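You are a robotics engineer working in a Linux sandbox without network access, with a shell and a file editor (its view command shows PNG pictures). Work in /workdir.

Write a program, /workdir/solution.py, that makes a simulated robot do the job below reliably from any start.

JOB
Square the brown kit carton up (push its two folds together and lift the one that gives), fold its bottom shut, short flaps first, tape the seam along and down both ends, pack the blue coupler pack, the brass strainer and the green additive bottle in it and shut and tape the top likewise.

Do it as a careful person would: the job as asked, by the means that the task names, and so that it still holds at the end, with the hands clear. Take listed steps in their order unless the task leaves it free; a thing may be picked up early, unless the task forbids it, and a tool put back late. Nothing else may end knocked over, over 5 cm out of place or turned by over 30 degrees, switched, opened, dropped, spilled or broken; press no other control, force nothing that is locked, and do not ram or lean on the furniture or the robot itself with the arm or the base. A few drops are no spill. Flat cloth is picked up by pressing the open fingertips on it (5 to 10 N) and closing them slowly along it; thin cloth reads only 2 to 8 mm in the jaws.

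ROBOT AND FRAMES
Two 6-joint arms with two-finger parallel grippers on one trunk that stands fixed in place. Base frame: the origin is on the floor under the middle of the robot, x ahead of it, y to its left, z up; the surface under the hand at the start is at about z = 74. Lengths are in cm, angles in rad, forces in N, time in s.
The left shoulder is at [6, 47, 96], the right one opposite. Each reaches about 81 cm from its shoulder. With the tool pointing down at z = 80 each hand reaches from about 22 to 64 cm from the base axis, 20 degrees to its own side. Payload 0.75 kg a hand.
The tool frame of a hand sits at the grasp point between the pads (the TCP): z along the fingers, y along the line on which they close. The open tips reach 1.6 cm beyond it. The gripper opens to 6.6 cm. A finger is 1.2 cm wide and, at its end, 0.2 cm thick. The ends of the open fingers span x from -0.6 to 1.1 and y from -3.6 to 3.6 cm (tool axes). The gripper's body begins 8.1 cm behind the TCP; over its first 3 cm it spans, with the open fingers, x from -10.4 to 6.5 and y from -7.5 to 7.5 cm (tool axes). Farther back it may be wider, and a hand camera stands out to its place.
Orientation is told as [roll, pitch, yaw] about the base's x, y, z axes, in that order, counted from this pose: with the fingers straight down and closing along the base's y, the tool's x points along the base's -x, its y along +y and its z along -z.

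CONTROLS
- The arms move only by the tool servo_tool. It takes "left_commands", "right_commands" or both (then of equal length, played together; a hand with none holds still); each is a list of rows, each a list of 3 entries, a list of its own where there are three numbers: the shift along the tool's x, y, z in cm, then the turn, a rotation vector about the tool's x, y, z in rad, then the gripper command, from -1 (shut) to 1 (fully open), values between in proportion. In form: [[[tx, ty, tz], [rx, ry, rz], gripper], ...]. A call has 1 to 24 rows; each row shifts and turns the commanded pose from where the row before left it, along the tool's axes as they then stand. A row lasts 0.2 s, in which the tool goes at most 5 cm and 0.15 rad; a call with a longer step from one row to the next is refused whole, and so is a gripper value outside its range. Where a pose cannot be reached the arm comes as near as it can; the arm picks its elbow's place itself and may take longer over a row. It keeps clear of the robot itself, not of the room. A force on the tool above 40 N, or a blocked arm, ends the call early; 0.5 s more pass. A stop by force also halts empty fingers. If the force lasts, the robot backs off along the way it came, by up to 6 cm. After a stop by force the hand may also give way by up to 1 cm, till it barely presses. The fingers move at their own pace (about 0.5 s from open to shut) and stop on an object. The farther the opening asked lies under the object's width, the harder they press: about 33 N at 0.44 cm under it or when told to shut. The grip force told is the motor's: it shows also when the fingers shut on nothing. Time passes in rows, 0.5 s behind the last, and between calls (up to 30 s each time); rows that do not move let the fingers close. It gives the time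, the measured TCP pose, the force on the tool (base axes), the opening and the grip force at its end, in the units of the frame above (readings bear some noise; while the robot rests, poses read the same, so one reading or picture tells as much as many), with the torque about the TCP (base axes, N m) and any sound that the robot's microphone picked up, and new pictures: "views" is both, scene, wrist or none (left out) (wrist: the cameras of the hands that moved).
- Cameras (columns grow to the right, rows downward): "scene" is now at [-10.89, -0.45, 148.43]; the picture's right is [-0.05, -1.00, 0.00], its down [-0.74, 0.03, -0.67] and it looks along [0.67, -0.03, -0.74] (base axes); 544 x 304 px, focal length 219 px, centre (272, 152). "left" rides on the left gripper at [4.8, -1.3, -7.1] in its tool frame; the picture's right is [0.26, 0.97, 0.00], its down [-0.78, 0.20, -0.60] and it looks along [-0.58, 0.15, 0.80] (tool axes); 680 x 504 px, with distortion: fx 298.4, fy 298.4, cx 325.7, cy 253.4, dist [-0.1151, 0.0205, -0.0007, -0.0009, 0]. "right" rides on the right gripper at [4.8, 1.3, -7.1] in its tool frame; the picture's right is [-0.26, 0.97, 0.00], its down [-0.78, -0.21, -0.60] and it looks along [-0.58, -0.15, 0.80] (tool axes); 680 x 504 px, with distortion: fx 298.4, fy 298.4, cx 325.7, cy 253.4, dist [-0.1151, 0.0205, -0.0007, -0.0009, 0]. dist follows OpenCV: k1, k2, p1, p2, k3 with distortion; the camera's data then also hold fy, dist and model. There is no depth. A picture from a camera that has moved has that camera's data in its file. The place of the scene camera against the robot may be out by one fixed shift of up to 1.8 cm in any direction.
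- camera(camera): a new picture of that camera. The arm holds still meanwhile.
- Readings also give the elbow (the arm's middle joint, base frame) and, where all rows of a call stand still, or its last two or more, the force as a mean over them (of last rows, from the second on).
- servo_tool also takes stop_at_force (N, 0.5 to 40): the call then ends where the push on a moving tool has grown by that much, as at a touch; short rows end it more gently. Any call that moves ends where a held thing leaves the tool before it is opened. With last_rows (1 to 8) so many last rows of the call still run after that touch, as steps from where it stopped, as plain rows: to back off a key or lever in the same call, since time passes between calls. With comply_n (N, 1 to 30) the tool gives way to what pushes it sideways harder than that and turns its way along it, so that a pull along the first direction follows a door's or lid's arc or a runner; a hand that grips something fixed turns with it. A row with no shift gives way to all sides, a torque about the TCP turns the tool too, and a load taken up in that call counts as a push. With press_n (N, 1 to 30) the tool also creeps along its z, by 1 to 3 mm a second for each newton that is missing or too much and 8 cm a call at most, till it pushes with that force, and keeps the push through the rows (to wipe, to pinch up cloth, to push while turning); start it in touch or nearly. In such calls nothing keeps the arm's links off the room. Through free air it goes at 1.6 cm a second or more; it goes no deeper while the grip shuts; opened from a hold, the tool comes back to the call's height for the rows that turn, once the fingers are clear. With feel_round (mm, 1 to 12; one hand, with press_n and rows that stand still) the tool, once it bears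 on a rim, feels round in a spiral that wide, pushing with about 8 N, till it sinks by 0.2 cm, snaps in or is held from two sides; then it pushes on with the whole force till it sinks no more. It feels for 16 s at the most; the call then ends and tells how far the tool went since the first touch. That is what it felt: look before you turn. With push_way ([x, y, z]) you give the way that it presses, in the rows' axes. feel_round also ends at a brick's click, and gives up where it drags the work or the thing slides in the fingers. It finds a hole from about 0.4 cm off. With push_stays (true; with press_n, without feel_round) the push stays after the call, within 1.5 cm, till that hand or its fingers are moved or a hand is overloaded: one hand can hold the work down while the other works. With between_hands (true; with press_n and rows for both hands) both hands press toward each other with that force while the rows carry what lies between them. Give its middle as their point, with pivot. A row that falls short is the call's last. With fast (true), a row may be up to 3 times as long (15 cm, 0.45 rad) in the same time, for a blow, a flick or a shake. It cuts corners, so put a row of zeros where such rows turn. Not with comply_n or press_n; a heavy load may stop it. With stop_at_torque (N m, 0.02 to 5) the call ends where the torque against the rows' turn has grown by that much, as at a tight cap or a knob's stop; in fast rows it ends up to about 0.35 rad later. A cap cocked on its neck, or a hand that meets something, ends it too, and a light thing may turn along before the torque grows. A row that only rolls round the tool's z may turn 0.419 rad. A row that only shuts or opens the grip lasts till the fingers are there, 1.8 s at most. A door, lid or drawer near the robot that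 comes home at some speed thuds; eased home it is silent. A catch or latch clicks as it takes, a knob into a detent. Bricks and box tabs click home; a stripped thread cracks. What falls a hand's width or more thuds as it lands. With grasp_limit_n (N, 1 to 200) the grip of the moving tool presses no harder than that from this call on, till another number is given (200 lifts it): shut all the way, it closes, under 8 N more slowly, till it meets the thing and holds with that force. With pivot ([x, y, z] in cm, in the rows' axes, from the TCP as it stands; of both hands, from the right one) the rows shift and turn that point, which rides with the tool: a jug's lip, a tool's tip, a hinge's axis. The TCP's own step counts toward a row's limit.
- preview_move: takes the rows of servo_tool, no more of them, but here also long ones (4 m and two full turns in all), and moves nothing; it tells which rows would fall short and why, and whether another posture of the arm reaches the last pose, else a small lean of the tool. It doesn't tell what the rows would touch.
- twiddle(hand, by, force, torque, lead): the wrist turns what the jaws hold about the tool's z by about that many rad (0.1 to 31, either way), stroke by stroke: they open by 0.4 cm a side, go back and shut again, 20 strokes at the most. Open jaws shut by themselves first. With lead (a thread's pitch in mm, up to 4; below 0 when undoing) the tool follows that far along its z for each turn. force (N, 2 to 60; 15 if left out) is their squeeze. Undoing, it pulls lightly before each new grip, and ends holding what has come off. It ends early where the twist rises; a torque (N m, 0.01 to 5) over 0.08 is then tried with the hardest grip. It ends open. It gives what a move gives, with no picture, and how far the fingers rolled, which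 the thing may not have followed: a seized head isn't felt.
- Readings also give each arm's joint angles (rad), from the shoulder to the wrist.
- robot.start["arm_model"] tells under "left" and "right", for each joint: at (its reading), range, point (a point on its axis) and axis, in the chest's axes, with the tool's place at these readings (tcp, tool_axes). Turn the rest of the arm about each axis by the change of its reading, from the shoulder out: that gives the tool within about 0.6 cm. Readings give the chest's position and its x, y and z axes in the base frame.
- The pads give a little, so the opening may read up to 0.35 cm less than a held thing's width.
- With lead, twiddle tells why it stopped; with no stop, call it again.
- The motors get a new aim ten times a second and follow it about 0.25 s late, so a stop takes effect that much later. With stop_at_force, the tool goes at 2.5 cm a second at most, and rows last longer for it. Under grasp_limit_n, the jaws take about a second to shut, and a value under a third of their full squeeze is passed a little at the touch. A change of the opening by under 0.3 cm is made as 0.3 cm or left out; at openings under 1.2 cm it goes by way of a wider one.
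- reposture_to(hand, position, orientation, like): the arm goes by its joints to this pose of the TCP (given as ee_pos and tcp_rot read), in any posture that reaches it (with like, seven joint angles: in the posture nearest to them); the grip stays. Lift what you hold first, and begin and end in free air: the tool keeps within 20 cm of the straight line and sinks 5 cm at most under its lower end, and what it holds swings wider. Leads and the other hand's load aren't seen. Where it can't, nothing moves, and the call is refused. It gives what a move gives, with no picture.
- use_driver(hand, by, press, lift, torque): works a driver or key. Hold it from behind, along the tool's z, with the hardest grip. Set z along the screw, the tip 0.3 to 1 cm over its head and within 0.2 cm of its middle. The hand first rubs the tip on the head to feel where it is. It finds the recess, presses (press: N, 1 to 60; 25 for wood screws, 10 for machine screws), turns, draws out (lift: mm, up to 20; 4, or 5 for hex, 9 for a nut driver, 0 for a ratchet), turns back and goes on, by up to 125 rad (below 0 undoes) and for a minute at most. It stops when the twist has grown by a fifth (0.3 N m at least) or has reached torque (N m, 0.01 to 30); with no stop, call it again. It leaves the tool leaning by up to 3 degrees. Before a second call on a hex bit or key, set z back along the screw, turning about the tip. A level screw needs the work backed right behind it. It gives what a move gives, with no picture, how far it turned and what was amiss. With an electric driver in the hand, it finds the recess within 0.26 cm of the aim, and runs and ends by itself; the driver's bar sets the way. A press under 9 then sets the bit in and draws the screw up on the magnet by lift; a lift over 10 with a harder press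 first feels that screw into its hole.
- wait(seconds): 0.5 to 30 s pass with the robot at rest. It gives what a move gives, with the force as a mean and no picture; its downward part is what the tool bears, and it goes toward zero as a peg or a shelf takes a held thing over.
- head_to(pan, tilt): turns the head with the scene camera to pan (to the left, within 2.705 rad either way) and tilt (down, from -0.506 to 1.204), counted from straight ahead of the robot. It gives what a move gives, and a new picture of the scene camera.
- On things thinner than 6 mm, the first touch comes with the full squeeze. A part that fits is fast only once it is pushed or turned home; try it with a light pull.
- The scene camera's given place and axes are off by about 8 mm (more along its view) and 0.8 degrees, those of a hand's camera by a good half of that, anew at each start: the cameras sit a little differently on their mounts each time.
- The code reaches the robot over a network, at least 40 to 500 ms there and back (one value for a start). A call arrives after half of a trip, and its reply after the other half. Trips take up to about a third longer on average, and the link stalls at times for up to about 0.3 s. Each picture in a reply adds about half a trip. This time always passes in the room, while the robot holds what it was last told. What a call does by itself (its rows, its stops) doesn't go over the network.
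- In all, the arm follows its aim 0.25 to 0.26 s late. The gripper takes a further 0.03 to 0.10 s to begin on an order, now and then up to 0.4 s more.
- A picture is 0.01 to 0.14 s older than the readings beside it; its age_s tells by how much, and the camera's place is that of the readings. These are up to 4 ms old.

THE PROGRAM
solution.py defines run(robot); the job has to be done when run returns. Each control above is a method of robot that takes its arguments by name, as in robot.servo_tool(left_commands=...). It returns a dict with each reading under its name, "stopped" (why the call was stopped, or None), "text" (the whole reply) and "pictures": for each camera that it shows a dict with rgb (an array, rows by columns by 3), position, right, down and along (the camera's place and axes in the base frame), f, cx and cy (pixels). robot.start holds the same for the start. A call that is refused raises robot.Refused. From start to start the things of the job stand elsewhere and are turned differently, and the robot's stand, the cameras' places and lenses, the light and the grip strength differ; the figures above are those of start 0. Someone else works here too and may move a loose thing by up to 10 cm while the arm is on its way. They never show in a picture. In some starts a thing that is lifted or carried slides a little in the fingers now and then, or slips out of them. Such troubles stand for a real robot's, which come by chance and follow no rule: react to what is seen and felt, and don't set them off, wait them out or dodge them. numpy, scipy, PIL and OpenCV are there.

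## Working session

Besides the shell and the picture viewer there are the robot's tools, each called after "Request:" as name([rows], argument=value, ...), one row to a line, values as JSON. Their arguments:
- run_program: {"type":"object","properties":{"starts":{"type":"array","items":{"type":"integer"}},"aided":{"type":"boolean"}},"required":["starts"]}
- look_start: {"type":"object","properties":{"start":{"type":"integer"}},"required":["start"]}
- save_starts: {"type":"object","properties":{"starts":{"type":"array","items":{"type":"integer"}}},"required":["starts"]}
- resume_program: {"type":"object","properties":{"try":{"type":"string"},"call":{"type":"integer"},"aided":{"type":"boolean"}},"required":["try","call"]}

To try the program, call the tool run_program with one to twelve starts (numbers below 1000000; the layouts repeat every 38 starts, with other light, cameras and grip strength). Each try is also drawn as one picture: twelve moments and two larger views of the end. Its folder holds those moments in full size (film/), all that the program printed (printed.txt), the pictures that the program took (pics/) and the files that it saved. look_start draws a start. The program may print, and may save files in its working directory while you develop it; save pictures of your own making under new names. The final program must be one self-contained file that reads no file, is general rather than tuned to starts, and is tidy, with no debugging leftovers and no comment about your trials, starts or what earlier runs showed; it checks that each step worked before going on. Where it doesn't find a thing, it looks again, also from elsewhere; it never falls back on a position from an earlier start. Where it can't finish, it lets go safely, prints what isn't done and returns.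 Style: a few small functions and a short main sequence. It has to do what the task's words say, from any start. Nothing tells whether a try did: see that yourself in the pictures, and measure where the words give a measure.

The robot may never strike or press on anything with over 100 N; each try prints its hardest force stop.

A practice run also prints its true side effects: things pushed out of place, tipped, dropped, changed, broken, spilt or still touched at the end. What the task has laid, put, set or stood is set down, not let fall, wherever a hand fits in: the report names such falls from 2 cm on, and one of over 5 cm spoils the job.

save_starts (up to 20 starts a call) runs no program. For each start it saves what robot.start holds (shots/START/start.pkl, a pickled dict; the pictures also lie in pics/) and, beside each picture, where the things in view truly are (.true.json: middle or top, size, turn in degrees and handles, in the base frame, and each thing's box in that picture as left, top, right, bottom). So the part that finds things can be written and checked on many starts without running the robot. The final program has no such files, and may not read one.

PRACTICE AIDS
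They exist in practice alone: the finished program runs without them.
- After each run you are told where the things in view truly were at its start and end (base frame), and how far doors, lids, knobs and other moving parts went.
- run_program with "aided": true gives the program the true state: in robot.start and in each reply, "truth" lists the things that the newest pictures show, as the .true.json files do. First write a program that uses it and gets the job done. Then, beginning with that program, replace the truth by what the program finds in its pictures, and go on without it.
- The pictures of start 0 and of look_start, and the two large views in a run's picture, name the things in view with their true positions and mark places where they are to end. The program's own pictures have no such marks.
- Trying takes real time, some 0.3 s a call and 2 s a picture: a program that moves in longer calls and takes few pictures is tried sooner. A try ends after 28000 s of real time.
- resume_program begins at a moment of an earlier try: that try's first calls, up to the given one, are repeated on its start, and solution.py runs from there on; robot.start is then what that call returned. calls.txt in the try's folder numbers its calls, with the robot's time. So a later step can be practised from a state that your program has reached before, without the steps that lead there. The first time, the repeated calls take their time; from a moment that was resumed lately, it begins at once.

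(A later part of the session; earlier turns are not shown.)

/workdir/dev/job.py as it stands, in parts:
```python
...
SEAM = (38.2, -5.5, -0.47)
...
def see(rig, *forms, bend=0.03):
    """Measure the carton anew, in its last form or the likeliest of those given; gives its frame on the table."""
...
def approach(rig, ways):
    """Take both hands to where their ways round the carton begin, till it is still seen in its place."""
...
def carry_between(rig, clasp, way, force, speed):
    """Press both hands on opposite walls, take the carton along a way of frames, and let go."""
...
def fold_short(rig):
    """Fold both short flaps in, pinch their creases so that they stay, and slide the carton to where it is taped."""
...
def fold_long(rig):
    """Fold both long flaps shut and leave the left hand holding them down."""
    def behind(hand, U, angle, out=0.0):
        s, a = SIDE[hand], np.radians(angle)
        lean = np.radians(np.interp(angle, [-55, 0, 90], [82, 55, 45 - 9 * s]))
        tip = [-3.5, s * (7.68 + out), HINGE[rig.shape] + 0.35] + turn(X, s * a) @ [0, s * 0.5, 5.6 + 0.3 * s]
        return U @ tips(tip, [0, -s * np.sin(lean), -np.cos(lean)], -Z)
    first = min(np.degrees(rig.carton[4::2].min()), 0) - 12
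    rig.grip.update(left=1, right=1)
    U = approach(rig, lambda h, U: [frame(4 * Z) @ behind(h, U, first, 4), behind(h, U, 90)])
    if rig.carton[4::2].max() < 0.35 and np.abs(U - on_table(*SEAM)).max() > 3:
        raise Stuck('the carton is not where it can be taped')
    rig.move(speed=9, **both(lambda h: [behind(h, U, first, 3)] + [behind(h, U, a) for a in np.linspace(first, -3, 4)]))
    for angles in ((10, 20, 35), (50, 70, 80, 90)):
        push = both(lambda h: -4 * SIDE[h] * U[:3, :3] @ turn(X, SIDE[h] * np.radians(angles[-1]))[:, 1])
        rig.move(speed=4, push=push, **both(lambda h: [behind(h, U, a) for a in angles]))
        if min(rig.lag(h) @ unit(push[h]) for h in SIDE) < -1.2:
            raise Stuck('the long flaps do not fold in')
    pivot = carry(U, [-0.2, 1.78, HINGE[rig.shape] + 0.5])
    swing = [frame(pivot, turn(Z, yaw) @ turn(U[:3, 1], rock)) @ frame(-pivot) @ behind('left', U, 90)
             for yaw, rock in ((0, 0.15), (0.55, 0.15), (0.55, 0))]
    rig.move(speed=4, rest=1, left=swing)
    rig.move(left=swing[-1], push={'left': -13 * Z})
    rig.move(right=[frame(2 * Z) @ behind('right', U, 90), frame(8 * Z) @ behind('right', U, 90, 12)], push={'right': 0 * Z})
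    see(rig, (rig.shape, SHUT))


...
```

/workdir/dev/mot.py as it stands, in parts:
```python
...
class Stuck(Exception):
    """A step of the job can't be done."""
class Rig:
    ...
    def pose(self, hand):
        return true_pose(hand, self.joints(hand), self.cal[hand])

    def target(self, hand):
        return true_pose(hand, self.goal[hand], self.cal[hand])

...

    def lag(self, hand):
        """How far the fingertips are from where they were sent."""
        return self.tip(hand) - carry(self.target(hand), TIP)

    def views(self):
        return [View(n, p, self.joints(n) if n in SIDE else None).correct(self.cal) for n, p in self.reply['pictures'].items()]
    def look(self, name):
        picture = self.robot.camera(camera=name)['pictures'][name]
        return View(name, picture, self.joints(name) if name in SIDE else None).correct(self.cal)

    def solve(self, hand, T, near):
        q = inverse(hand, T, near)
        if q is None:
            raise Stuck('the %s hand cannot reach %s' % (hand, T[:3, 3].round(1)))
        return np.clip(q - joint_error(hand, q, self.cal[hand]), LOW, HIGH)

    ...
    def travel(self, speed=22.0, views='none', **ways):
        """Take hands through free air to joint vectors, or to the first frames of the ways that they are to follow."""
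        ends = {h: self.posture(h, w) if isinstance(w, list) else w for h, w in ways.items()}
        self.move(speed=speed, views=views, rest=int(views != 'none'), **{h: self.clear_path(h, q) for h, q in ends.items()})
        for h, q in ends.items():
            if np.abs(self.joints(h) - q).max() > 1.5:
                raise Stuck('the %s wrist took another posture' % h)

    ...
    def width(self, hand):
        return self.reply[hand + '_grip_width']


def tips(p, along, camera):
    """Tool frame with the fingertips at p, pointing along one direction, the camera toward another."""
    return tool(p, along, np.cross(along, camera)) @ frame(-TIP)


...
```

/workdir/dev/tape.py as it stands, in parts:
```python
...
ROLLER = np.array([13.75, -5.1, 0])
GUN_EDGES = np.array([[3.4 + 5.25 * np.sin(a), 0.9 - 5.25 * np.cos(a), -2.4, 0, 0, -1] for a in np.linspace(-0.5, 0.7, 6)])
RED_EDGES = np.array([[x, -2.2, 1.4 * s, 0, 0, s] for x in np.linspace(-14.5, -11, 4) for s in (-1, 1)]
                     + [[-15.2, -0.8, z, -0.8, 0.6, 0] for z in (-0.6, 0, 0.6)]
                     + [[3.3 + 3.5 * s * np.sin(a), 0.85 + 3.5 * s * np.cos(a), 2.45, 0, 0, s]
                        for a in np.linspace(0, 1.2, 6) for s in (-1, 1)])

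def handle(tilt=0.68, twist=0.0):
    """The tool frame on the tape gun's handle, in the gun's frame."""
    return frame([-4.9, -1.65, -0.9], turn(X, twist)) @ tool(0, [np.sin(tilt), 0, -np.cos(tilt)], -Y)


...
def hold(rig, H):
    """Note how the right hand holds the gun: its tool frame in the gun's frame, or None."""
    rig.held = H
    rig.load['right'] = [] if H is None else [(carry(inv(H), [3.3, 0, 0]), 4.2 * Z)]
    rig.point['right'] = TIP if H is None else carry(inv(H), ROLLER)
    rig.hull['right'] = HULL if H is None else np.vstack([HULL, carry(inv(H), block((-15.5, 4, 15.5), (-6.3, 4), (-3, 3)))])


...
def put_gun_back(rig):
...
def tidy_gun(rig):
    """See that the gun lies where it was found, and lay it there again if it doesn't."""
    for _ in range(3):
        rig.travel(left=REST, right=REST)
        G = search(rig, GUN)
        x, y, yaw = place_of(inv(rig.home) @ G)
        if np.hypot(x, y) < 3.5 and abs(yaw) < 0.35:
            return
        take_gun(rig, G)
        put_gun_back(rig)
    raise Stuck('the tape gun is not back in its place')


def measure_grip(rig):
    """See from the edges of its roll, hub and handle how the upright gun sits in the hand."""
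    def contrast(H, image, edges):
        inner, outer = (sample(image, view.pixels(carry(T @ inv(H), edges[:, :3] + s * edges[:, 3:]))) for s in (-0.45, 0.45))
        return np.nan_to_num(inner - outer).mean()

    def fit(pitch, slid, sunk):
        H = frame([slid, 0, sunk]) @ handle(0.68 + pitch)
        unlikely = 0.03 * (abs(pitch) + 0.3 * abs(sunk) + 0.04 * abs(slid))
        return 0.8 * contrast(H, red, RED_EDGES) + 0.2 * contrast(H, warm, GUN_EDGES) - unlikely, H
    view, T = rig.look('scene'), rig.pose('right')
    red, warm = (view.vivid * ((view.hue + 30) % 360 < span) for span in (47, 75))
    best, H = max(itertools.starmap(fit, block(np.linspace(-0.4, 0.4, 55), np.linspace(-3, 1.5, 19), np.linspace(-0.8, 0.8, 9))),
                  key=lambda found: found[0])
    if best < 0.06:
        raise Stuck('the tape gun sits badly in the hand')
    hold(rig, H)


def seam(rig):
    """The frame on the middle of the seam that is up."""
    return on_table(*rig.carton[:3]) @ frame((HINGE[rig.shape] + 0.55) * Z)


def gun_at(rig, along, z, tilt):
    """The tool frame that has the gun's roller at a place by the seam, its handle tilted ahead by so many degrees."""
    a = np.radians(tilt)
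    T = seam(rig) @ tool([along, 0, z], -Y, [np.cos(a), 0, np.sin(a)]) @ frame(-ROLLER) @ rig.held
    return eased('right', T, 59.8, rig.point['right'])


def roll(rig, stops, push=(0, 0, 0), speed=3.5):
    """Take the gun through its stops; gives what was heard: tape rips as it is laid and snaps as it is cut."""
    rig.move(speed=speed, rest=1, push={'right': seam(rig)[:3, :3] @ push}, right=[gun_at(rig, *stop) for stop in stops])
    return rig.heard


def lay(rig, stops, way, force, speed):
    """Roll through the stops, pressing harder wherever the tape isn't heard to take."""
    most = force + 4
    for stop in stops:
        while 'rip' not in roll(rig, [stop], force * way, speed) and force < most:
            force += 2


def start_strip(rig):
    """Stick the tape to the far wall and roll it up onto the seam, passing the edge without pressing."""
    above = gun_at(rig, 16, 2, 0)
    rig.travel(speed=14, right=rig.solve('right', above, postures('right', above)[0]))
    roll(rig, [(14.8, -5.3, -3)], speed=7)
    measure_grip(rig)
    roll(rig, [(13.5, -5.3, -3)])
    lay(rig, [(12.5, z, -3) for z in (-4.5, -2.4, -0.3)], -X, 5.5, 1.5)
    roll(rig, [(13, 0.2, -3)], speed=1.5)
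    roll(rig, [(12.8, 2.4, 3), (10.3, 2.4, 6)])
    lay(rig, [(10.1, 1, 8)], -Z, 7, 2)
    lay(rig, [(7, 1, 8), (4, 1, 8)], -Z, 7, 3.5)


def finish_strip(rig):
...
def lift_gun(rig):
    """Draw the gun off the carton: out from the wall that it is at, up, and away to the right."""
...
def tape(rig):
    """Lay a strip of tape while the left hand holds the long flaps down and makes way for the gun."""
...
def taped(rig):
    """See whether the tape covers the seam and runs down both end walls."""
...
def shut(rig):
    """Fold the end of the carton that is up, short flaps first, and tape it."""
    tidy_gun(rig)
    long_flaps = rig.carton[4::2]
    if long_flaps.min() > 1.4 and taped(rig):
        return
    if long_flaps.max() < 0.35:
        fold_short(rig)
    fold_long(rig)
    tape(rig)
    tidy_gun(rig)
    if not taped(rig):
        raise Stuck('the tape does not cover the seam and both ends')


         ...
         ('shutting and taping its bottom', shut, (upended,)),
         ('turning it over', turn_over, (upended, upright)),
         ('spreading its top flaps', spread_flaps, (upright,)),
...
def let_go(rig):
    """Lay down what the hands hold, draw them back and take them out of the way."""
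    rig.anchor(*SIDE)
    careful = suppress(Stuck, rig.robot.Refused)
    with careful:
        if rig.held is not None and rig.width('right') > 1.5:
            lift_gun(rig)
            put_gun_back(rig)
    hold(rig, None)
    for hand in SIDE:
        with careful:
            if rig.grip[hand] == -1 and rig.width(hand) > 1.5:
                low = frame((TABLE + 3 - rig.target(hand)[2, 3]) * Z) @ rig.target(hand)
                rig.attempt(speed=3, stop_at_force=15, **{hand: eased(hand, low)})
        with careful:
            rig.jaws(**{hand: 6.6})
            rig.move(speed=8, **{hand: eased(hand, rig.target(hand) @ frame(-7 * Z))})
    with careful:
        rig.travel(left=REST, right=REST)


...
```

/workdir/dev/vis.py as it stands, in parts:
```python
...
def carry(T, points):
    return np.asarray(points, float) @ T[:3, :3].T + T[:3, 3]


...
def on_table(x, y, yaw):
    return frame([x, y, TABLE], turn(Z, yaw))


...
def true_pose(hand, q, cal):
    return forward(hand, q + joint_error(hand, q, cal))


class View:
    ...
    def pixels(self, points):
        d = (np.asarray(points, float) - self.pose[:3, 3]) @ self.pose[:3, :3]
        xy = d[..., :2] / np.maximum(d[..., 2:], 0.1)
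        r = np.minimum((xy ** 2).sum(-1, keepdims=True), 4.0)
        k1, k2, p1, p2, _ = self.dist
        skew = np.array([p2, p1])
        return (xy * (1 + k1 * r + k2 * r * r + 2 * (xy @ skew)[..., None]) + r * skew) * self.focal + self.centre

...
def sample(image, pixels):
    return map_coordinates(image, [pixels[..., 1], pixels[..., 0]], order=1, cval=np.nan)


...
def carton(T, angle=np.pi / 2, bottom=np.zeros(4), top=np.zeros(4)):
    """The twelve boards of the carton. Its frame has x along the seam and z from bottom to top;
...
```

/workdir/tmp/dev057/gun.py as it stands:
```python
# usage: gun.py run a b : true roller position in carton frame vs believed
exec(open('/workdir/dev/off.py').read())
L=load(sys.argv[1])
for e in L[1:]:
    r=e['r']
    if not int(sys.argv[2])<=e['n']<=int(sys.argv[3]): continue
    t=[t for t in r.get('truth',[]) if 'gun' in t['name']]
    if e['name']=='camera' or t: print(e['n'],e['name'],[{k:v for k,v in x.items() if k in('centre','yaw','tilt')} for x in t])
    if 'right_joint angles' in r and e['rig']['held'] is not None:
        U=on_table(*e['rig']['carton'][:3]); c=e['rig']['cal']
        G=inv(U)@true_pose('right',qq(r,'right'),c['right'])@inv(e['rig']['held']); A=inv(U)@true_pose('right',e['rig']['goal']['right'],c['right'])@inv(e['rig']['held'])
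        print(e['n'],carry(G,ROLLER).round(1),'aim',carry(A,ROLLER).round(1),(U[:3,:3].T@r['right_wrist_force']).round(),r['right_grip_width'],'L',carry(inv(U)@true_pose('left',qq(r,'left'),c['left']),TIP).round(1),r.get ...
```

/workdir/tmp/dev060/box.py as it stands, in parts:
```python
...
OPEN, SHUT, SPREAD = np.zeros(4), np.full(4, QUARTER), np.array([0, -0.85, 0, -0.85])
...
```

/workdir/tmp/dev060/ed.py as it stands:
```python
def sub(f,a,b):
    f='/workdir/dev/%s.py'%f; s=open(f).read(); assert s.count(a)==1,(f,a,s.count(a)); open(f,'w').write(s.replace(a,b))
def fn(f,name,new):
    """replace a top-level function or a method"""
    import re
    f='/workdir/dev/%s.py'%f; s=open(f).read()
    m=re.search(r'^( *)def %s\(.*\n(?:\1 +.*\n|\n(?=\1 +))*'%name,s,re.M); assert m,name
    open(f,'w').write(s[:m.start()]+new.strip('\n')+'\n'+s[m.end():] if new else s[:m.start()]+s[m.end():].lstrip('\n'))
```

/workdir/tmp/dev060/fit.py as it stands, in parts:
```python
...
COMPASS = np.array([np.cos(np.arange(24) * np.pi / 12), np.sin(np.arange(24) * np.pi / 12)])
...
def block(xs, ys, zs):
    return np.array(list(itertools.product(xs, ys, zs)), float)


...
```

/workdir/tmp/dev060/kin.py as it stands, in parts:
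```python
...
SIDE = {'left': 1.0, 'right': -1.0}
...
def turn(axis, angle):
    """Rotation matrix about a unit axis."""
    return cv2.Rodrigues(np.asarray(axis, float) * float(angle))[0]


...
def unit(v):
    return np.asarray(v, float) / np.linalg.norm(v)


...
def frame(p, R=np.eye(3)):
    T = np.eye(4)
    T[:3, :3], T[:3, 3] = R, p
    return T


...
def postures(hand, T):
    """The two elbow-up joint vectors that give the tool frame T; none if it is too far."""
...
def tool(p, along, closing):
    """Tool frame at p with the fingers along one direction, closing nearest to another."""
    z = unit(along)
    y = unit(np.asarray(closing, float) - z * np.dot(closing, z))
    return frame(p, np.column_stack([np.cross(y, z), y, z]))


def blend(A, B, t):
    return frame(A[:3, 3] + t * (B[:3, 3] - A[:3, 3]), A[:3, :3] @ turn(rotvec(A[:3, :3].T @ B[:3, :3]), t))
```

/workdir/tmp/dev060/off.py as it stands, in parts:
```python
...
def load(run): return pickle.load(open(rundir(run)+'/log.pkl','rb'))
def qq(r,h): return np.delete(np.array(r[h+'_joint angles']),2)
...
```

```bash
cd /workdir; cat tmp/mg0.py; echo ----; cat tmp/mg1.py; cat dev/gun.py
```

```text
exec(open('/workdir/dev/off.py').read())
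C=[]
for d in sorted(glob.glob('runs/0[5-9]*/log.pkl')+glob.glob('runs/1*/log.pkl')):
    run=d[5:8]+'.'+d.split('start')[1].split('/')[0]
    if int(d[5:8])<58: continue
    L=load(run)
    for n,k,s in L[0].get('notes',[]):
        if k=='measure_grip':
            v=allviews(L,[n])[0]; st=at(L,n+1)['rig']; T=true_pose('right',qq(v.reply,'right'),st['cal']['right'])
            if 'red tape gun' in v.truth: C.append((run,n,at(L,n)['r']['pictures']['scene'],st['cal'],T,gun_truth(v.truth['red tape gun'],T@inv(st['held']))))
pickle.dump(C,open('tmp/mg.pkl','wb')); print(len(C))
----
exec(open('/workdir/dev/off.py').read())
class R:
    load={};point={};hull={}
ims=[]
for run,n,p,cal,T,Gt in pickle.load(open('tmp/mg.pkl','rb')):
    v=View('scene',p,None).correct(cal); r=R(); r.look=lambda n:v; r.pose=lambda h:T
    t=time.time(); measure_grip(r); G=T@inv(r.held)
    print(run,n,(carry(inv(G)@Gt,ROLLER)-ROLLER).round(1),end=' | ')
    c=v.pixels(G[:3,3]); w=100; im=cv2.resize(cv2.getRectSubPix(bgr(v),(w//2,w),tuple(c)),(w*2,w*4),interpolation=cv2.INTER_CUBIC)
    E=np.vstack([GUN_EDGES,RED_EDGES])
    for s,col in ((-1,(0,255,255)),(1,(0,255,0))): dots(im,(v.pixels(carry(G,E[:,:3]+s*.45*E[:,3:]))-c)*4+[w-.5,w*2-.5],col,1)
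    ims.append(im)
print(time.time()-t); sheet(ims[-12:],6,1)
# usage: gun.py run a b : true roller in carton frame, true tilt; slip in hand (shift at grasp, rot deg about G xyz)
exec(open('/workdir/dev/off.py').read())
L=load(sys.argv[1])
for e in L[1:]:
    r=e['r']
    if not int(sys.argv[2])<=e['n']<=int(sys.argv[3]) or 'right_joint angles' not in r: continue
    g=truth(e).get('red tape gun')
    if not g: continue
    U=on_table(*e['rig']['carton'][:3]); c=e['rig']['cal']; H=e['rig']['held']; H=handle() if H is None else H; T=true_pose('right',qq(r,'right'),c['right'])
    G=gun_truth(g,T@inv(H)); B=inv(U)@T@inv(H); A=inv(U)@G; D=handle()@inv(T)@G; p=handle()[:3,3]
    f=lambda v:' '.join('%.1f'%x for x in v); tl=lambda A:np.degrees(np.arctan2(A[0,0],-A[2,0]))
    print(e['n'],'true',f(carry(A,[14.15,-5.05,0])),'%.0f'%tl(A),'|bel',f(carry(B,ROLLER)),'%.0f'%tl(B),'|F',*(U[:3,:3].T@r['right_wrist_force']).round().astype(int),'w',r['right_grip_width'],'|slip',f(carry(D,p)-p),np.degrees(rotvec(D[:3,:3])).round().astype(int),r.get('heard','')[:9])
```

```bash
cd /workdir; python3 - <<'E'
exec(open('dev/ed.py').read())
import re
s=open('dev/tape.py').read()
a=s.index('GUN_EDGES = '); b=s.index('\n\ndef handle')
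s=s[:a]+'''RED_EDGES = np.array([[x, y, 1.4 * s, 0, 0, s] for x in np.linspace(-14.5, -11, 4) for y, s in ((-2.5, -1), (-0.9, 1))]
                     + [[-15.2, -0.8, z, -0.8, 0.6, 0] for z in (-0.6, 0, 0.6)]
                     + [[3.3 + 3.6 * c, 0.85 + 3.6 * s, 2.45, 1.8 * c, 1.8 * s, 0] for c, s in COMPASS.T[::2]])
'''+s[b:]
open('dev/tape.py','w').write(s)
fn('tape','measure_grip','''
def measure_grip(rig):
    """See from the edges of its red hub and handle how the upright gun sits in the hand."""
    def fit(pitch, slid, sunk):
        H = frame([slid, 0, sunk]) @ handle(0.68 + pitch)
        inner, outer = (sample(red, view.pixels(carry(T @ inv(H), RED_EDGES[:, :3] + s * RED_EDGES[:, 3:]))) for s in (-0.45, 0.45))
        return np.nan_to_num(inner - outer).mean() - 0.03 * (abs(pitch) + 0.3 * abs(sunk) + 0.04 * abs(slid)), H
    view, T = rig.look('scene'), rig.pose('right')
    red = view.vivid * ((view.hue + 30) % 360 < 47)
    grips = block(np.linspace(-0.4, 0.4, 55), np.linspace(-3, 1.5, 19), np.linspace(-0.8, 0.8, 9))
    best, H = max(itertools.starmap(fit, grips), key=lambda found: found[0])
    if best < 0.06:
        raise Stuck('the tape gun sits badly in the hand')
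    hold(rig, H)
''')
fn('tape','start_strip','''
def start_strip(rig):
    """Stick the tape to the far wall and roll it up onto the seam, passing the edge without pressing."""
    shown = gun_at(rig, 16, 1, 0, yaw=-0.35)
    rig.travel(speed=14, right=rig.solve('right', shown, postures('right', shown)[0]))
    measure_grip(rig)
    roll(rig, [(14.8, -5.3, -3)], speed=7)
    roll(rig, [(13.5, -5.3, -3)])
    lay(rig, [(12.5, z, -3) for z in (-4.5, -2.4, -0.3)], -X, 5.5, 1.5)
    roll(rig, [(13, 0.2, -3)], speed=1.5)
    roll(rig, [(12.8, 2.4, 3), (9.6, 2.4, 6)])
    lay(rig, [(9.3, 1, 8)], -Z, 7, 2)
    lay(rig, [(6.5, 1, 8), (4, 1, 8)], -Z, 7, 3.5)
''')
sub('tape','def gun_at(rig, along, z, tilt):','def gun_at(rig, along, z, tilt, yaw=0.0):')
sub('tape',"seam(rig) @ tool([along, 0, z], -Y,","seam(rig) @ frame([along, 0, z], turn(Z, yaw)) @ tool(0, -Y,")
sub('tape',"""            force += 2
""","""            force += 2
        if np.linalg.norm(np.cross(rig.lag('right'), seam(rig)[:3, :3] @ way)) > 2.3:
            raise Stuck('the roller is caught')
""")
fn('mot','lag','''
    def lag(self, hand):
        """How far the fingertips, or the point that works in their place, are from where they were sent."""
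        return carry(self.pose(hand) - self.target(hand), self.point[hand])
''')
sub('tape',"""    with careful:
        if rig.held is not None and rig.width('right') > 1.5:
            lift_gun(rig)
            put_gun_back(rig)
""","""    for _ in range(3):
        with careful:
            if rig.held is not None and rig.width('right') > 1.5:
                lift_gun(rig)
                put_gun_back(rig)
""")
fn('job','turn_over','''
def carry_by_sides(rig, way):
    """Take the standing carton by its long walls along a way that is reckoned from its frame."""
    def clasp(hand, T, gap):
        return T @ tips([0, SIDE[hand] * (7.86 + gap), -1.6], -SIDE[hand] * Y, Z + SIDE[hand] * X)
    rig.grip.update(left=1, right=1)
    U = approach(rig, lambda h, U: [frame(6 * Z) @ clasp(h, way(U)[0], 5)] + [clasp(h, T, 0) for T in way(U)])
    carry_between(rig, clasp, way(U), 10, 6)


def astray(rig):
    """Whether the carton stands too far from where both arms have room to tape it."""
    return (np.abs(rig.carton[:3] - SEAM) > [2.8, 2.8, 0.17]).any()


def bring_back(rig):
    """Lift the carton back to where it is taped."""
    middle = frame(13.15 * Z) if rig.shape is upended else frame(5.8 * Z, turn(Y, np.pi))
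    carry_by_sides(rig, lambda U: [blend(U, on_table(*SEAM), share) @ frame(z * Z) @ middle
                                   for share, z in ((0, 0), (0, 2), (1, 2), (1, 0))])
    rig.carton[:3] = SEAM


def turn_over(rig):
    """Lift the carton and stand it on its taped bottom."""
    def way(U):
        return [blend(U, on_table(*goal), share) @ frame([2.5 * np.sin(np.pi * share), 0, z], turn(Y, np.pi * share)) for share, z in (
            (0, 13.15), (0, 15), (0.1, 17.5), (0.25, 19), (0.4, 19), (0.55, 16), (0.7, 14.5), (0.85, 12.5), (1, 8), (1, 5.8))]
    goal = (37.5, -2, -0.37)
    if rig.shape is not upright:
        carry_by_sides(rig, way)
        rig.carton = np.array(goal)
        see(rig, (upright, OPEN))
''')
sub('job',"    if rig.carton[4::2].max() < 0.35 and np.abs(U - on_table(*SEAM)).max() > 3:","    if astray(rig):")
sub('tape',"""        fold_short(rig)
""","""        fold_short(rig)
    elif astray(rig):
        bring_back(rig)
""")
E
cat > tmp/l1.py <<'E'
exec(open('dev/off.py').read())
for run in ('63.2','65.103','58.7'):
    L=load(run); o=[]
    for e in L[1:]:
        st=e['rig']
        if st and st['held'] is not None and 'right_joint angles' in e['r'] and np.linalg.norm(st['push']['right'])>1:
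            c=st['cal']['right']; lag=carry(true_pose('right',qq(e['r'],'right'),c)-true_pose('right',st['goal']['right'],c),st['point']['right'])
            o.append('%d:%.1f'%(e['n'],np.linalg.norm(np.cross(lag,unit(st['push']['right'])))))
    print(run,*o)
E
python3 tmp/l1.py; LAST=4 ./mk -r 65.103 114 main
```

```text
63.2 147:0.6 148:0.4 149:0.3 150:0.5 153:0.3 154:0.7 155:0.6 156:0.5 157:0.4 158:0.6 159:0.7 160:0.3 163:0.3 164:0.6 165:0.2 166:0.3 311:0.4 312:0.4 313:0.4 314:0.6 317:0.5 318:0.8 319:0.8 320:0.6 321:0.6 322:0.5 323:0.6 324:0.2 327:0.4 328:0.5 329:0.5 330:0.4
65.103 159:0.7 160:0.6 161:0.4 162:0.5 163:0.6 166:2.0 167:2.1 168:2.2 169:3.2 170:3.2 171:3.2 172:4.6 173:2.0 174:2.0 175:4.1 176:4.1 177:4.1 178:8.3 179:13.3 180:13.2 228:0.1 229:0.1 230:0.1 233:1.6 234:3.1 235:4.4 236:0.5 237:0.5 238:2.6 239:2.6 240:2.5 241:0.4 242:0.4 245:2.8 246:2.8 247:2.8 248:4.5 249:4.8 250:4.9 251:4.9 252:4.2 253:3.3 254:3.7 255:4.1 256:4.0 303:0.5 304:0.4 305:0.3 308:0.5 309:0.8 310:0.7 311:0.7 312:0.5 313:0.6 314:0.3 315:0.3 318:0.3 319:3.3 320:3.4 321:3.3 322:3.3 323:3.1 324:2.9 325:2.2 326:1.8 327:1.7 328:1.7 329:1.8
58.7 148:0.6 149:0.1 150:0.6 151:0.5 152:0.5 153:0.2 154:0.3 155:0.3 156:0.3 157:0.5 160:0.3 161:0.6 162:0.3 163:0.3 304:0.4 305:0.6 306:0.6 307:0.3 308:0.1 309:0.6 310:0.5 311:0.5 312:0.2 313:0.1 316:0.1 317:0.4 318:0.4
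resume runs/065_start103 114
[4@115] [end@190]
[ 0.  0. -0.] [0.] [0.]
dry done
```

```bash
cd /workdir; sed -i 's/@ way)) > 2.3:/@ way)) > 1.8:/' dev/tape.py; ./mk main; mkdir -p tmp/dev067; cp dev/*.py tmp/dev067
```

```text
(no output)
```

Request:
run_program(starts=[103,94,10,15], aided=true)

```text
start 103: the program ran to its end; ended at 848 s after 370 calls; force stops 0; side effects: none; picture: runs/067_start103/film.png
truly, at the start (base frame, cm): brown kit carton middle [45.8, -8.3, 74.2], turned -76.0 degrees; blue coupler pack middle [63.1, 10.0, 75.7], turned 70.0 degrees; brown kit carton inside top [41.0, -9.5, 81.8], turned -76.0 degrees; brass strainer middle [28.5, 5.8, 75.2], turned -111.0 degrees; green additive bottle middle [43.1, 16.0, 77.9], turned 71.0 degrees; brown kit carton front bottom flap middle [36.7, -10.6, 74.2], turned to 0.0 degrees (shut 90.0, open 0.0); brown kit carton left bottom flap middle [36.2, -7.1, 74.8], turned to 0.0 degrees (shut 90.0, open 0.0); brown kit carton left wall middle [45.0, -4.9, 74.8], turned to 2.0 degrees (shut 90.0, open 0.0); brown kit carton back bottom flap middle [40.4, -25.1, 75.1], turned to 0.0 degrees (shut 90.0, open 0.0); brown kit carton back wall middle [49.5, -22.8, 75.1], turned to 178.0 degrees (shut 90.0, open 0.0); brown kit carton left top flap middle [53.7, -2.7, 74.8], turned to 0.0 degrees (shut 90.0, open 0.0); brown kit carton front top flap middle [54.9, -6.0, 74.2], turned to 0.0 degrees (shut 90.0, open 0.0); brown kit carton back top flap middle [58.6, -20.5, 75.1], turned to 0.0 degrees (shut 90.0, open 0.0)
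truly, at the end (base frame, cm): brown kit carton middle [34.2, -12.1, 79.7], turned 155.0 degrees; blue coupler pack middle [41.1, -7.6, 76.4], turned 66.0 degrees; brown kit carton inside top [37.5, -5.1, 74.8], turned 155.0 degrees; brass strainer middle [31.7, -6.3, 75.8], turned -24.0 degrees; green additive bottle middle [37.0, -2.1, 78.2], turned 66.0 degrees; red tape gun middle [42.2, -59.3, 76.9], turned 6.0 degrees; brown kit carton front top flap middle [35.9, -8.6, 85.3], turned to 90.3 degrees (shut 90.0, open 0.0); brown kit carton left top flap middle [43.8, -8.3, 84.9], turned to 90.1 degrees (shut 90.0, open 0.0); brown kit carton left wall middle [47.4, -9.8, 79.7], turned to 87.4 degrees (shut 90.0, open 0.0)
truly, parts that move: brown kit carton front bottom flap turns from 90 (shut) to 0 (open) degrees: 0 at the start, 0 to 90.5 on the way, 90 at the end; brown kit carton left bottom flap turns from 90 (shut) to 0 (open) degrees: 0 at the start, 0 to 161.8 on the way, 89.7 at the end; brown kit carton left wall turns from 90 (shut) to 0 (open) degrees: 2 at the start, 2 to 135 on the way, 87.4 at the end; brown kit carton back bottom flap turns from 90 (shut) to 0 (open) degrees: 0 at the start, 0 to 90.4 on the way, 90 at the end; brown kit carton back wall turns from 90 (shut) to 0 (open) degrees: 178 at the start, 45 to 178 on the way, 92.6 at the end; brown kit carton left top flap turns from 90 (shut) to 0 (open) degrees: 0 at the start, 0 to 159.4 on the way, 90.1 at the end; brown kit carton front top flap turns from 90 (shut) to 0 (open) degrees: 0 at the start, -98.9 to 90.4 on the way, 90.3 at the end; brown kit carton back top flap turns from 90 (shut) to 0 (open) degrees: 0 at the start, -94.7 to 90.2 on the way, 90.1 at the end
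[1@10]   STOP 54 row 10 (left hand): the held thing left the tool
Trouble: an arm was stopped on its way.
  at 56 ['make_room:977', 'transfer:911']
[2@66] [3@100] [4@117]   STOP 126 row 1 (left hand): the held thing left the tool
  STOP 127 ght hand): the held thing left the tool
  STOP 129 row 1 (left hand): the held thing left the tool
[5@196] [6@214] [7@223] Trouble: the brass strainer has been moved.
  at 246 ['pack:1229']
[8@291]   STOP 300 row 3 (left hand): the held thing left the tool
[end@370]
[ 0.02  0.   -1.46] [0.   0.   0.   0.   0.   0.   0.   0.   0.   0.   0.   0.   0.   0.25 0.  ] [-0.25 -0.25 -0.25] [-0.5  0.  -0.2] [ 0.    0.    0.    0.    0.    0.    0.    0.    0.    0.    0.    0.   -0.25 -0.25 -0.25] [0.25 0.25 0.25]

start 94: the program ran to its end; ended at 734 s after 350 calls; force stops 0; side effects: none; picture: runs/067_start94/film.png
truly, at the start (base frame, cm): brown kit carton middle [30.3, -10.6, 74.2], turned -87.0 degrees; blue coupler pack middle [61.8, 16.9, 75.7], turned -153.0 degrees; brown kit carton inside top [25.3, -10.8, 81.8], turned -87.0 degrees; brass strainer middle [35.0, 12.3, 75.2], turned 16.0 degrees; green additive bottle middle [51.4, -7.0, 77.9], turned 47.0 degrees; brown kit carton left wall middle [30.1, -7.1, 74.8], turned to 2.0 degrees (shut 90.0, open 0.0); brown kit carton back wall middle [31.1, -25.5, 75.1], turned to 178.0 degrees (shut 90.0, open 0.0); brown kit carton left bottom flap middle [21.1, -7.6, 74.8], turned to 0.0 degrees (shut 90.0, open 0.0); brown kit carton left top flap middle [39.1, -6.6, 74.8], turned to 0.0 degrees (shut 90.0, open 0.0); brown kit carton front top flap middle [39.7, -10.0, 74.2], turned to 0.0 degrees (shut 90.0, open 0.0); brown kit carton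 back top flap middle [40.5, -25.0, 75.1], turned to 0.0 degrees (shut 90.0, open 0.0); brown kit carton front bottom flap middle [20.9, -11.1, 74.2], turned to 0.0 degrees (shut 90.0, open 0.0); brown kit carton back bottom flap middle [21.8, -26.1, 75.1], turned to 0.0 degrees (shut 90.0, open 0.0); leaflet middle [69.7, -12.5, 87.3], turned -80.0 degrees
truly, at the end (base frame, cm): brown kit carton middle [34.4, -14.4, 79.7], turned 153.0 degrees; blue coupler pack middle [41.3, -10.3, 76.4], turned -116.0 degrees; brown kit carton inside top [37.8, -7.5, 74.8], turned 153.0 degrees; brass strainer middle [31.3, -8.7, 75.9], turned -27.0 degrees; green additive bottle middle [37.3, -4.5, 78.3], turned 64.0 degrees; red tape gun middle [40.8, -59.1, 76.9], turned 5.0 degrees; brown kit carton front top flap middle [36.1, -10.9, 85.3], turned to 90.3 degrees (shut 90.0, open 0.0); brown kit carton left top flap middle [44.2, -10.8, 84.8], turned to 91.4 degrees (shut 90.0, open 0.0); brown kit carton left wall middle [47.7, -12.4, 79.7], turned to 88.4 degrees (shut 90.0, open 0.0)
truly, parts that move: brown kit carton left wall turns from 90 (shut) to 0 (open) degrees: 2 at the start, 2 to 135 on the way, 88.4 at the end; brown kit carton back wall turns from 90 (shut) to 0 (open) degrees: 178 at the start, 45 to 178 on the way, 91.6 at the end; brown kit carton left bottom flap turns from 90 (shut) to 0 (open) degrees: 0 at the start, 0 to 162.2 on the way, 89.7 at the end; brown kit carton left top flap turns from 90 (shut) to 0 (open) degrees: 0 at the start, 0 to 160.8 on the way, 91.4 at the end; brown kit carton front top flap turns from 90 (shut) to 0 (open) degrees: 0 at the start, -96.9 to 90.3 on the way, 90.3 at the end; brown kit carton back top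 flap turns from 90 (shut) to 0 (open) degrees: 0 at the start, -91.5 to 90.3 on the way, 90.3 at the end; brown kit carton front bottom flap turns from 90 (shut) to 0 (open) degrees: 0 at the start, 0 to 90.6 on the way, 90 at the end; brown kit carton back bottom flap turns from 90 (shut) to 0 (open) degrees: 0 at the start, 0 to 90.6 on the way, 90 at the end
[1@10] [2@54] [3@88] [4@105]   STOP 114 row 3 (right hand): the held thing left the tool
[5@181] [6@199] [7@208] [8@271]   STOP 282 row 1 (right hand): the held thing left the tool
[end@350]
[-0.19  0.   -1.66] [ 0.    0.    0.    0.    0.    0.    0.    0.   -0.25 -0.25 -0.25  0.    0.    0.25  0.25] [0. 0. 0.] [-0.49  0.   -2.44] [ 0.    0.    0.    0.    0.    0.    0.   -0.25  0.    0.    0.    0.    0.25  0.    0.  ] [0.75 0.75 0.75]

start 10: the program ran to its end; ended at 835 s after 374 calls; force stops 0; side effects: none; picture: runs/067_start10/film.png
truly, at the start (base frame, cm): brown kit carton middle [33.5, -4.5, 74.2], turned -59.0 degrees; blue coupler pack middle [47.4, 25.7, 75.7], turned -142.0 degrees; brown kit carton inside top [29.3, -7.1, 81.8], turned -59.0 degrees; brass strainer middle [32.2, 23.9, 75.2], turned -14.0 degrees; green additive bottle middle [36.7, 15.9, 77.9], turned 124.0 degrees; brown kit carton left wall middle [31.7, -1.5, 74.8], turned to 2.0 degrees (shut 90.0, open 0.0); brown kit carton left bottom flap middle [24.0, -6.2, 74.8], turned to 0.0 degrees (shut 90.0, open 0.0); brown kit carton left top flap middle [39.4, 3.2, 74.8], turned to 0.0 degrees (shut 90.0, open 0.0); brown kit carton front bottom flap middle [25.5, -9.4, 74.2], turned to 0.0 degrees (shut 90.0, open 0.0); brown kit carton front top flap middle [41.6, 0.4, 74.2], turned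 to 0.0 degrees (shut 90.0, open 0.0); brown kit carton back wall middle [41.4, -17.3, 75.1], turned to 178.0 degrees (shut 90.0, open 0.0); brown kit carton back bottom flap middle [33.4, -22.2, 75.1], turned to 0.0 degrees (shut 90.0, open 0.0); brown kit carton back top flap middle [49.4, -12.4, 75.1], turned to 0.0 degrees (shut 90.0, open 0.0); leaflet middle [73.6, -15.3, 87.3], turned -99.0 degrees; red tape gun middle [41.4, -43.8, 76.9], turned 5.0 degrees
truly, at the end (base frame, cm): brown kit carton middle [35.3, -12.2, 79.7], turned 152.0 degrees; blue coupler pack middle [42.2, -7.6, 76.4], turned -115.0 degrees; brown kit carton inside top [38.9, -5.4, 74.8], turned 152.0 degrees; brass strainer middle [33.0, -5.5, 75.8], turned -23.0 degrees; green additive bottle middle [38.2, -1.6, 78.2], turned -115.0 degrees; red tape gun middle [41.4, -43.8, 76.9], turned 6.0 degrees; brown kit carton front top flap middle [37.1, -8.9, 85.3], turned to 90.4 degrees (shut 90.0, open 0.0); brown kit carton left top flap middle [45.1, -8.9, 84.3], turned to 99.4 degrees (shut 90.0, open 0.0); brown kit carton left wall middle [48.5, -10.5, 79.7], turned to 87.4 degrees (shut 90.0, open 0.0)
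truly, parts that move: brown kit carton left wall turns from 90 (shut) to 0 (open) degrees: 2 at the start, 2 to 135 on the way, 87.4 at the end; brown kit carton left bottom flap turns from 90 (shut) to 0 (open) degrees: 0 at the start, 0 to 159.4 on the way, 89.7 at the end; brown kit carton left top flap turns from 90 (shut) to 0 (open) degrees: 0 at the start, 0 to 164.7 on the way, 99.4 at the end; brown kit carton front bottom flap turns from 90 (shut) to 0 (open) degrees: 0 at the start, 0 to 90.5 on the way, 90 at the end; brown kit carton front top flap turns from 90 (shut) to 0 (open) degrees: 0 at the start, -101.1 to 90.4 on the way, 90.4 at the end; brown kit carton back wall turns from 90 (shut) to 0 (open) degrees: 178 at the start, 45 to 178 on the way, 92.6 at the end; brown kit carton back bottom flap turns from 90 (shut) to 0 (open) degrees: 0 at the start, 0 to 90.5 on the way, 90 at the end; brown kit carton back top flap turns from 90 (shut) to 0 (open) degrees: 0 at the start, -95.6 to 90.3 on the way, 90.2 at the end
[1@10] Trouble: the brass strainer has been moved.
  at 15 ['make_room:977']
[2@71] [3@114] [4@131]   STOP 140 row 1 (right hand): the held thing left the tool
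[5@207] [6@225] [7@234] [8@297]   STOP 308 row 1 (left hand): the held thing left the tool
[end@374]
[ 0.02  0.   -1.81] [ 0.25  0.25  0.25  0.    0.    0.    0.    0.    0.   -0.25 -0.25  0.    0.25  0.5   0.5 ] [ 0.   -0.25 -0.25] [-0.01  0.   -2.37] [ 0.    0.    0.    0.    0.    0.    0.    0.    0.    0.    0.   -0.25  0.25  0.    0.  ] [0.25 0.25 0.25]

start 15: the program ran to its end; ended at 829 s after 367 calls; force stops 0; side effects: none; picture: runs/067_start15/film.png
truly, at the start (base frame, cm): blue coupler pack middle [48.9, 5.8, 75.7], turned -127.0 degrees; brown kit carton inside top [46.0, -17.7, 81.8], turned -94.0 degrees; brass strainer middle [36.8, 7.6, 75.2], turned -141.0 degrees; green additive bottle middle [32.9, -5.2, 77.9], turned -38.0 degrees; brown kit carton left bottom flap middle [42.3, -13.9, 74.8], turned to 0.0 degrees (shut 90.0, open 0.0); brown kit carton front bottom flap middle [41.6, -17.4, 74.2], turned to 0.0 degrees (shut 90.0, open 0.0); brown kit carton back bottom flap middle [40.6, -32.3, 75.1], turned to 0.0 degrees (shut 90.0, open 0.0); brown kit carton left wall middle [51.2, -14.5, 74.8], turned to 2.0 degrees (shut 90.0, open 0.0); brown kit carton back wall middle [50.0, -32.9, 75.1], turned to 178.0 degrees (shut 90.0, open 0.0)
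truly, at the end (base frame, cm): brown kit carton middle [34.5, -12.4, 79.7], turned 152.0 degrees; blue coupler pack middle [41.3, -8.3, 76.4], turned -115.0 degrees; brown kit carton inside top [38.0, -5.6, 74.8], turned 152.0 degrees; brass strainer middle [31.8, -7.1, 75.8], turned 156.0 degrees; green additive bottle middle [37.3, -2.7, 78.2], turned 67.0 degrees; red tape gun middle [47.2, -64.5, 76.9], turned 6.0 degrees; brown kit carton front top flap middle [36.2, -9.0, 85.3], turned to 90.4 degrees (shut 90.0, open 0.0); brown kit carton left top flap middle [44.2, -9.0, 84.5], turned to 95.8 degrees (shut 90.0, open 0.0); brown kit carton left wall middle [47.7, -10.6, 79.7], turned to 87.4 degrees (shut 90.0, open 0.0)
truly, parts that move: brown kit carton left bottom flap turns from 90 (shut) to 0 (open) degrees: 0 at the start, 0 to 155.8 on the way, 89.7 at the end; brown kit carton front bottom flap turns from 90 (shut) to 0 (open) degrees: 0 at the start, 0 to 90.4 on the way, 90 at the end; brown kit carton back bottom flap turns from 90 (shut) to 0 (open) degrees: 0 at the start, 0 to 90.4 on the way, 90 at the end; brown kit carton left wall turns from 90 (shut) to 0 (open) degrees: 2 at the start, 2 to 135 on the way, 87.4 at the end; brown kit carton back wall turns from 90 (shut) to 0 (open) degrees: 178 at the start, 45 to 178 on the way, 92.6 at the end; brown kit carton back top flap turns from 90 (shut) to 0 (open) degrees: 0 at the start, -92.9 to 90.3 on the way, 90.3 at the end; brown kit carton front top flap turns from 90 (shut) to 0 (open) degrees: 0 at the start, -99.5 to 90.5 on the way, 90.4 at the end; brown kit carton left top flap turns from 90 (shut) to 0 (open) degrees: 0 at the start, 0 to 162.4 on the way, 95.8 at the end
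[1@10] [2@56] Trouble: the fold does not give.
  at 78 ['square_up:1064']
[3@120] [4@137]   STOP 146 row 4 (right hand): the held thing left the tool
[5@213] [6@231] [7@240] [8@293] [end@367]
[ 0.26  0.   -0.76] [0.25 0.25 0.   0.   0.   0.   0.   0.   0.   0.   0.   0.   0.25 0.25 0.25] [-0.25 -0.25 -0.5 ] [-0.5   0.   -1.88] [0. 0. 0. 0. 0. 0. 0. 0. 0. 0. 0. 0. 0. 0. 0.] [0.25 0.25 0.25]
```

```bash
cd /workdir; python3 tmp/mg0.py; sed -i 's/E=np.vstack(\[GUN_EDGES,RED_EDGES\])/E=RED_EDGES/' tmp/mg1.py; python3 tmp/mg1.py; cp tmp/a.png tmp/b.png; cat dev/tails.py; python3 dev/tails.py 67.103 67.94 67.10 67.15
```

```text
25
058.2 145 [-0.2  0.8  0.4] | 058.3 159 [-0.7 -0.4 -1. ] | 058.3 342 [-0.4 -0.3 -0.2] | 058.3 397 [ 0.1 -0.2 -0.9] | 058.7 146 [-1.1  0.5 -1.6] | 058.7 302 [-0.5  0.5 -0.7] | 061.2 143 [-0.1  0.8 -0.3] | 061.2 213 [ 0.1  0.7 -0.4] | 061.2 291 [-0.   0.8 -0.7] | 061.2 453 [-0.   0.8 -0.8] | 061.2 526 [ 0.   0.8 -1.1] | 062.2 143 [-0.   0.8  0.3] | 063.2 145 [-0.   0.7 -0.5] | 063.2 309 [-0.2  0.7 -1.6] | 065.103 157 [-0.7  0.1 -1.1] | 065.103 226 [ 0.2 -0.1 -0.5] | 065.103 301 [ 0.1 -0.  -0.8] | 067.10 168 [-0.4  0.9 -0.9] | 067.10 335 [-0.2  0.9 -1.4] | 067.103 156 [-0.3  0.1 -0.7] | 067.103 330 [-0.1  0.2 -1.3] | 067.15 173 [-0.7  0.3 -0.1] | 067.15 328 [ 0.1  0.5 -0.3] | 067.94 141 [ 0.1  1.4 -1.4] | 067.94 310 [ 0.2  1.2 -1. ] | 1.3289740085601807
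# unrolled picture of the seam track: near wall (scene), top (scene), far wall (wrist); 1 cm ticks
exec(open('/workdir/dev/off.py').read())
rows=[]
for run in sys.argv[1:]:
    L=load(run); ns=[n[0] for n in L[0]['notes'] if n[1]=='band']; E={e['n']:e for e in L[1:]}
    for a,b in zip(ns[::2],ns[1::2]):
        st=E[b]['rig']; top=HINGE[globals()[st['shape']]]+.55; S=on_table(*st['carton'][:3])@frame(top*Z)
        vs=View('scene',E[a]['r']['pictures']['scene'],None).correct(st['cal']); vw=View('right',E[b]['r']['pictures']['right'],qq(E[b]['r'],'right')).correct(st['cal'])
        ys=np.arange(-5,5,.08)
        def patch(v,P):
            px=v.pixels(carry(S,P[None]+ys[:,None,None]*Y)).astype(np.float32); return cv2.remap(v.rgb[:,:,::-1].copy(),px[...,0],px[...,1],cv2.INTER_CUBIC)
        d=np.arange(0,12,.08); s=np.arange(-11.36,11.36,.08)
        im=np.hstack([patch(vs,block([-11.36],[0],-d[::-1])),patch(vs,block(s,[0],[0])),patch(vw,block([11.36],[0],-d))])
        for k in range(0,12,1):
            for x in (149-int(k/.08),150+len(s)+int(k/.08)): im[:(14 if k%5==0 else 7),x]=255
        cv2.putText(im,f'{run} {a}',(200,18),0,.55,(255,255,255),1); rows.append(im)
if len(rows)%2: rows.append(rows[0]*0)
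cv2.imwrite('tmp/a.png',np.vstack([np.hstack(rows[i:i+2]) for i in range(0,len(rows),2)]))
```

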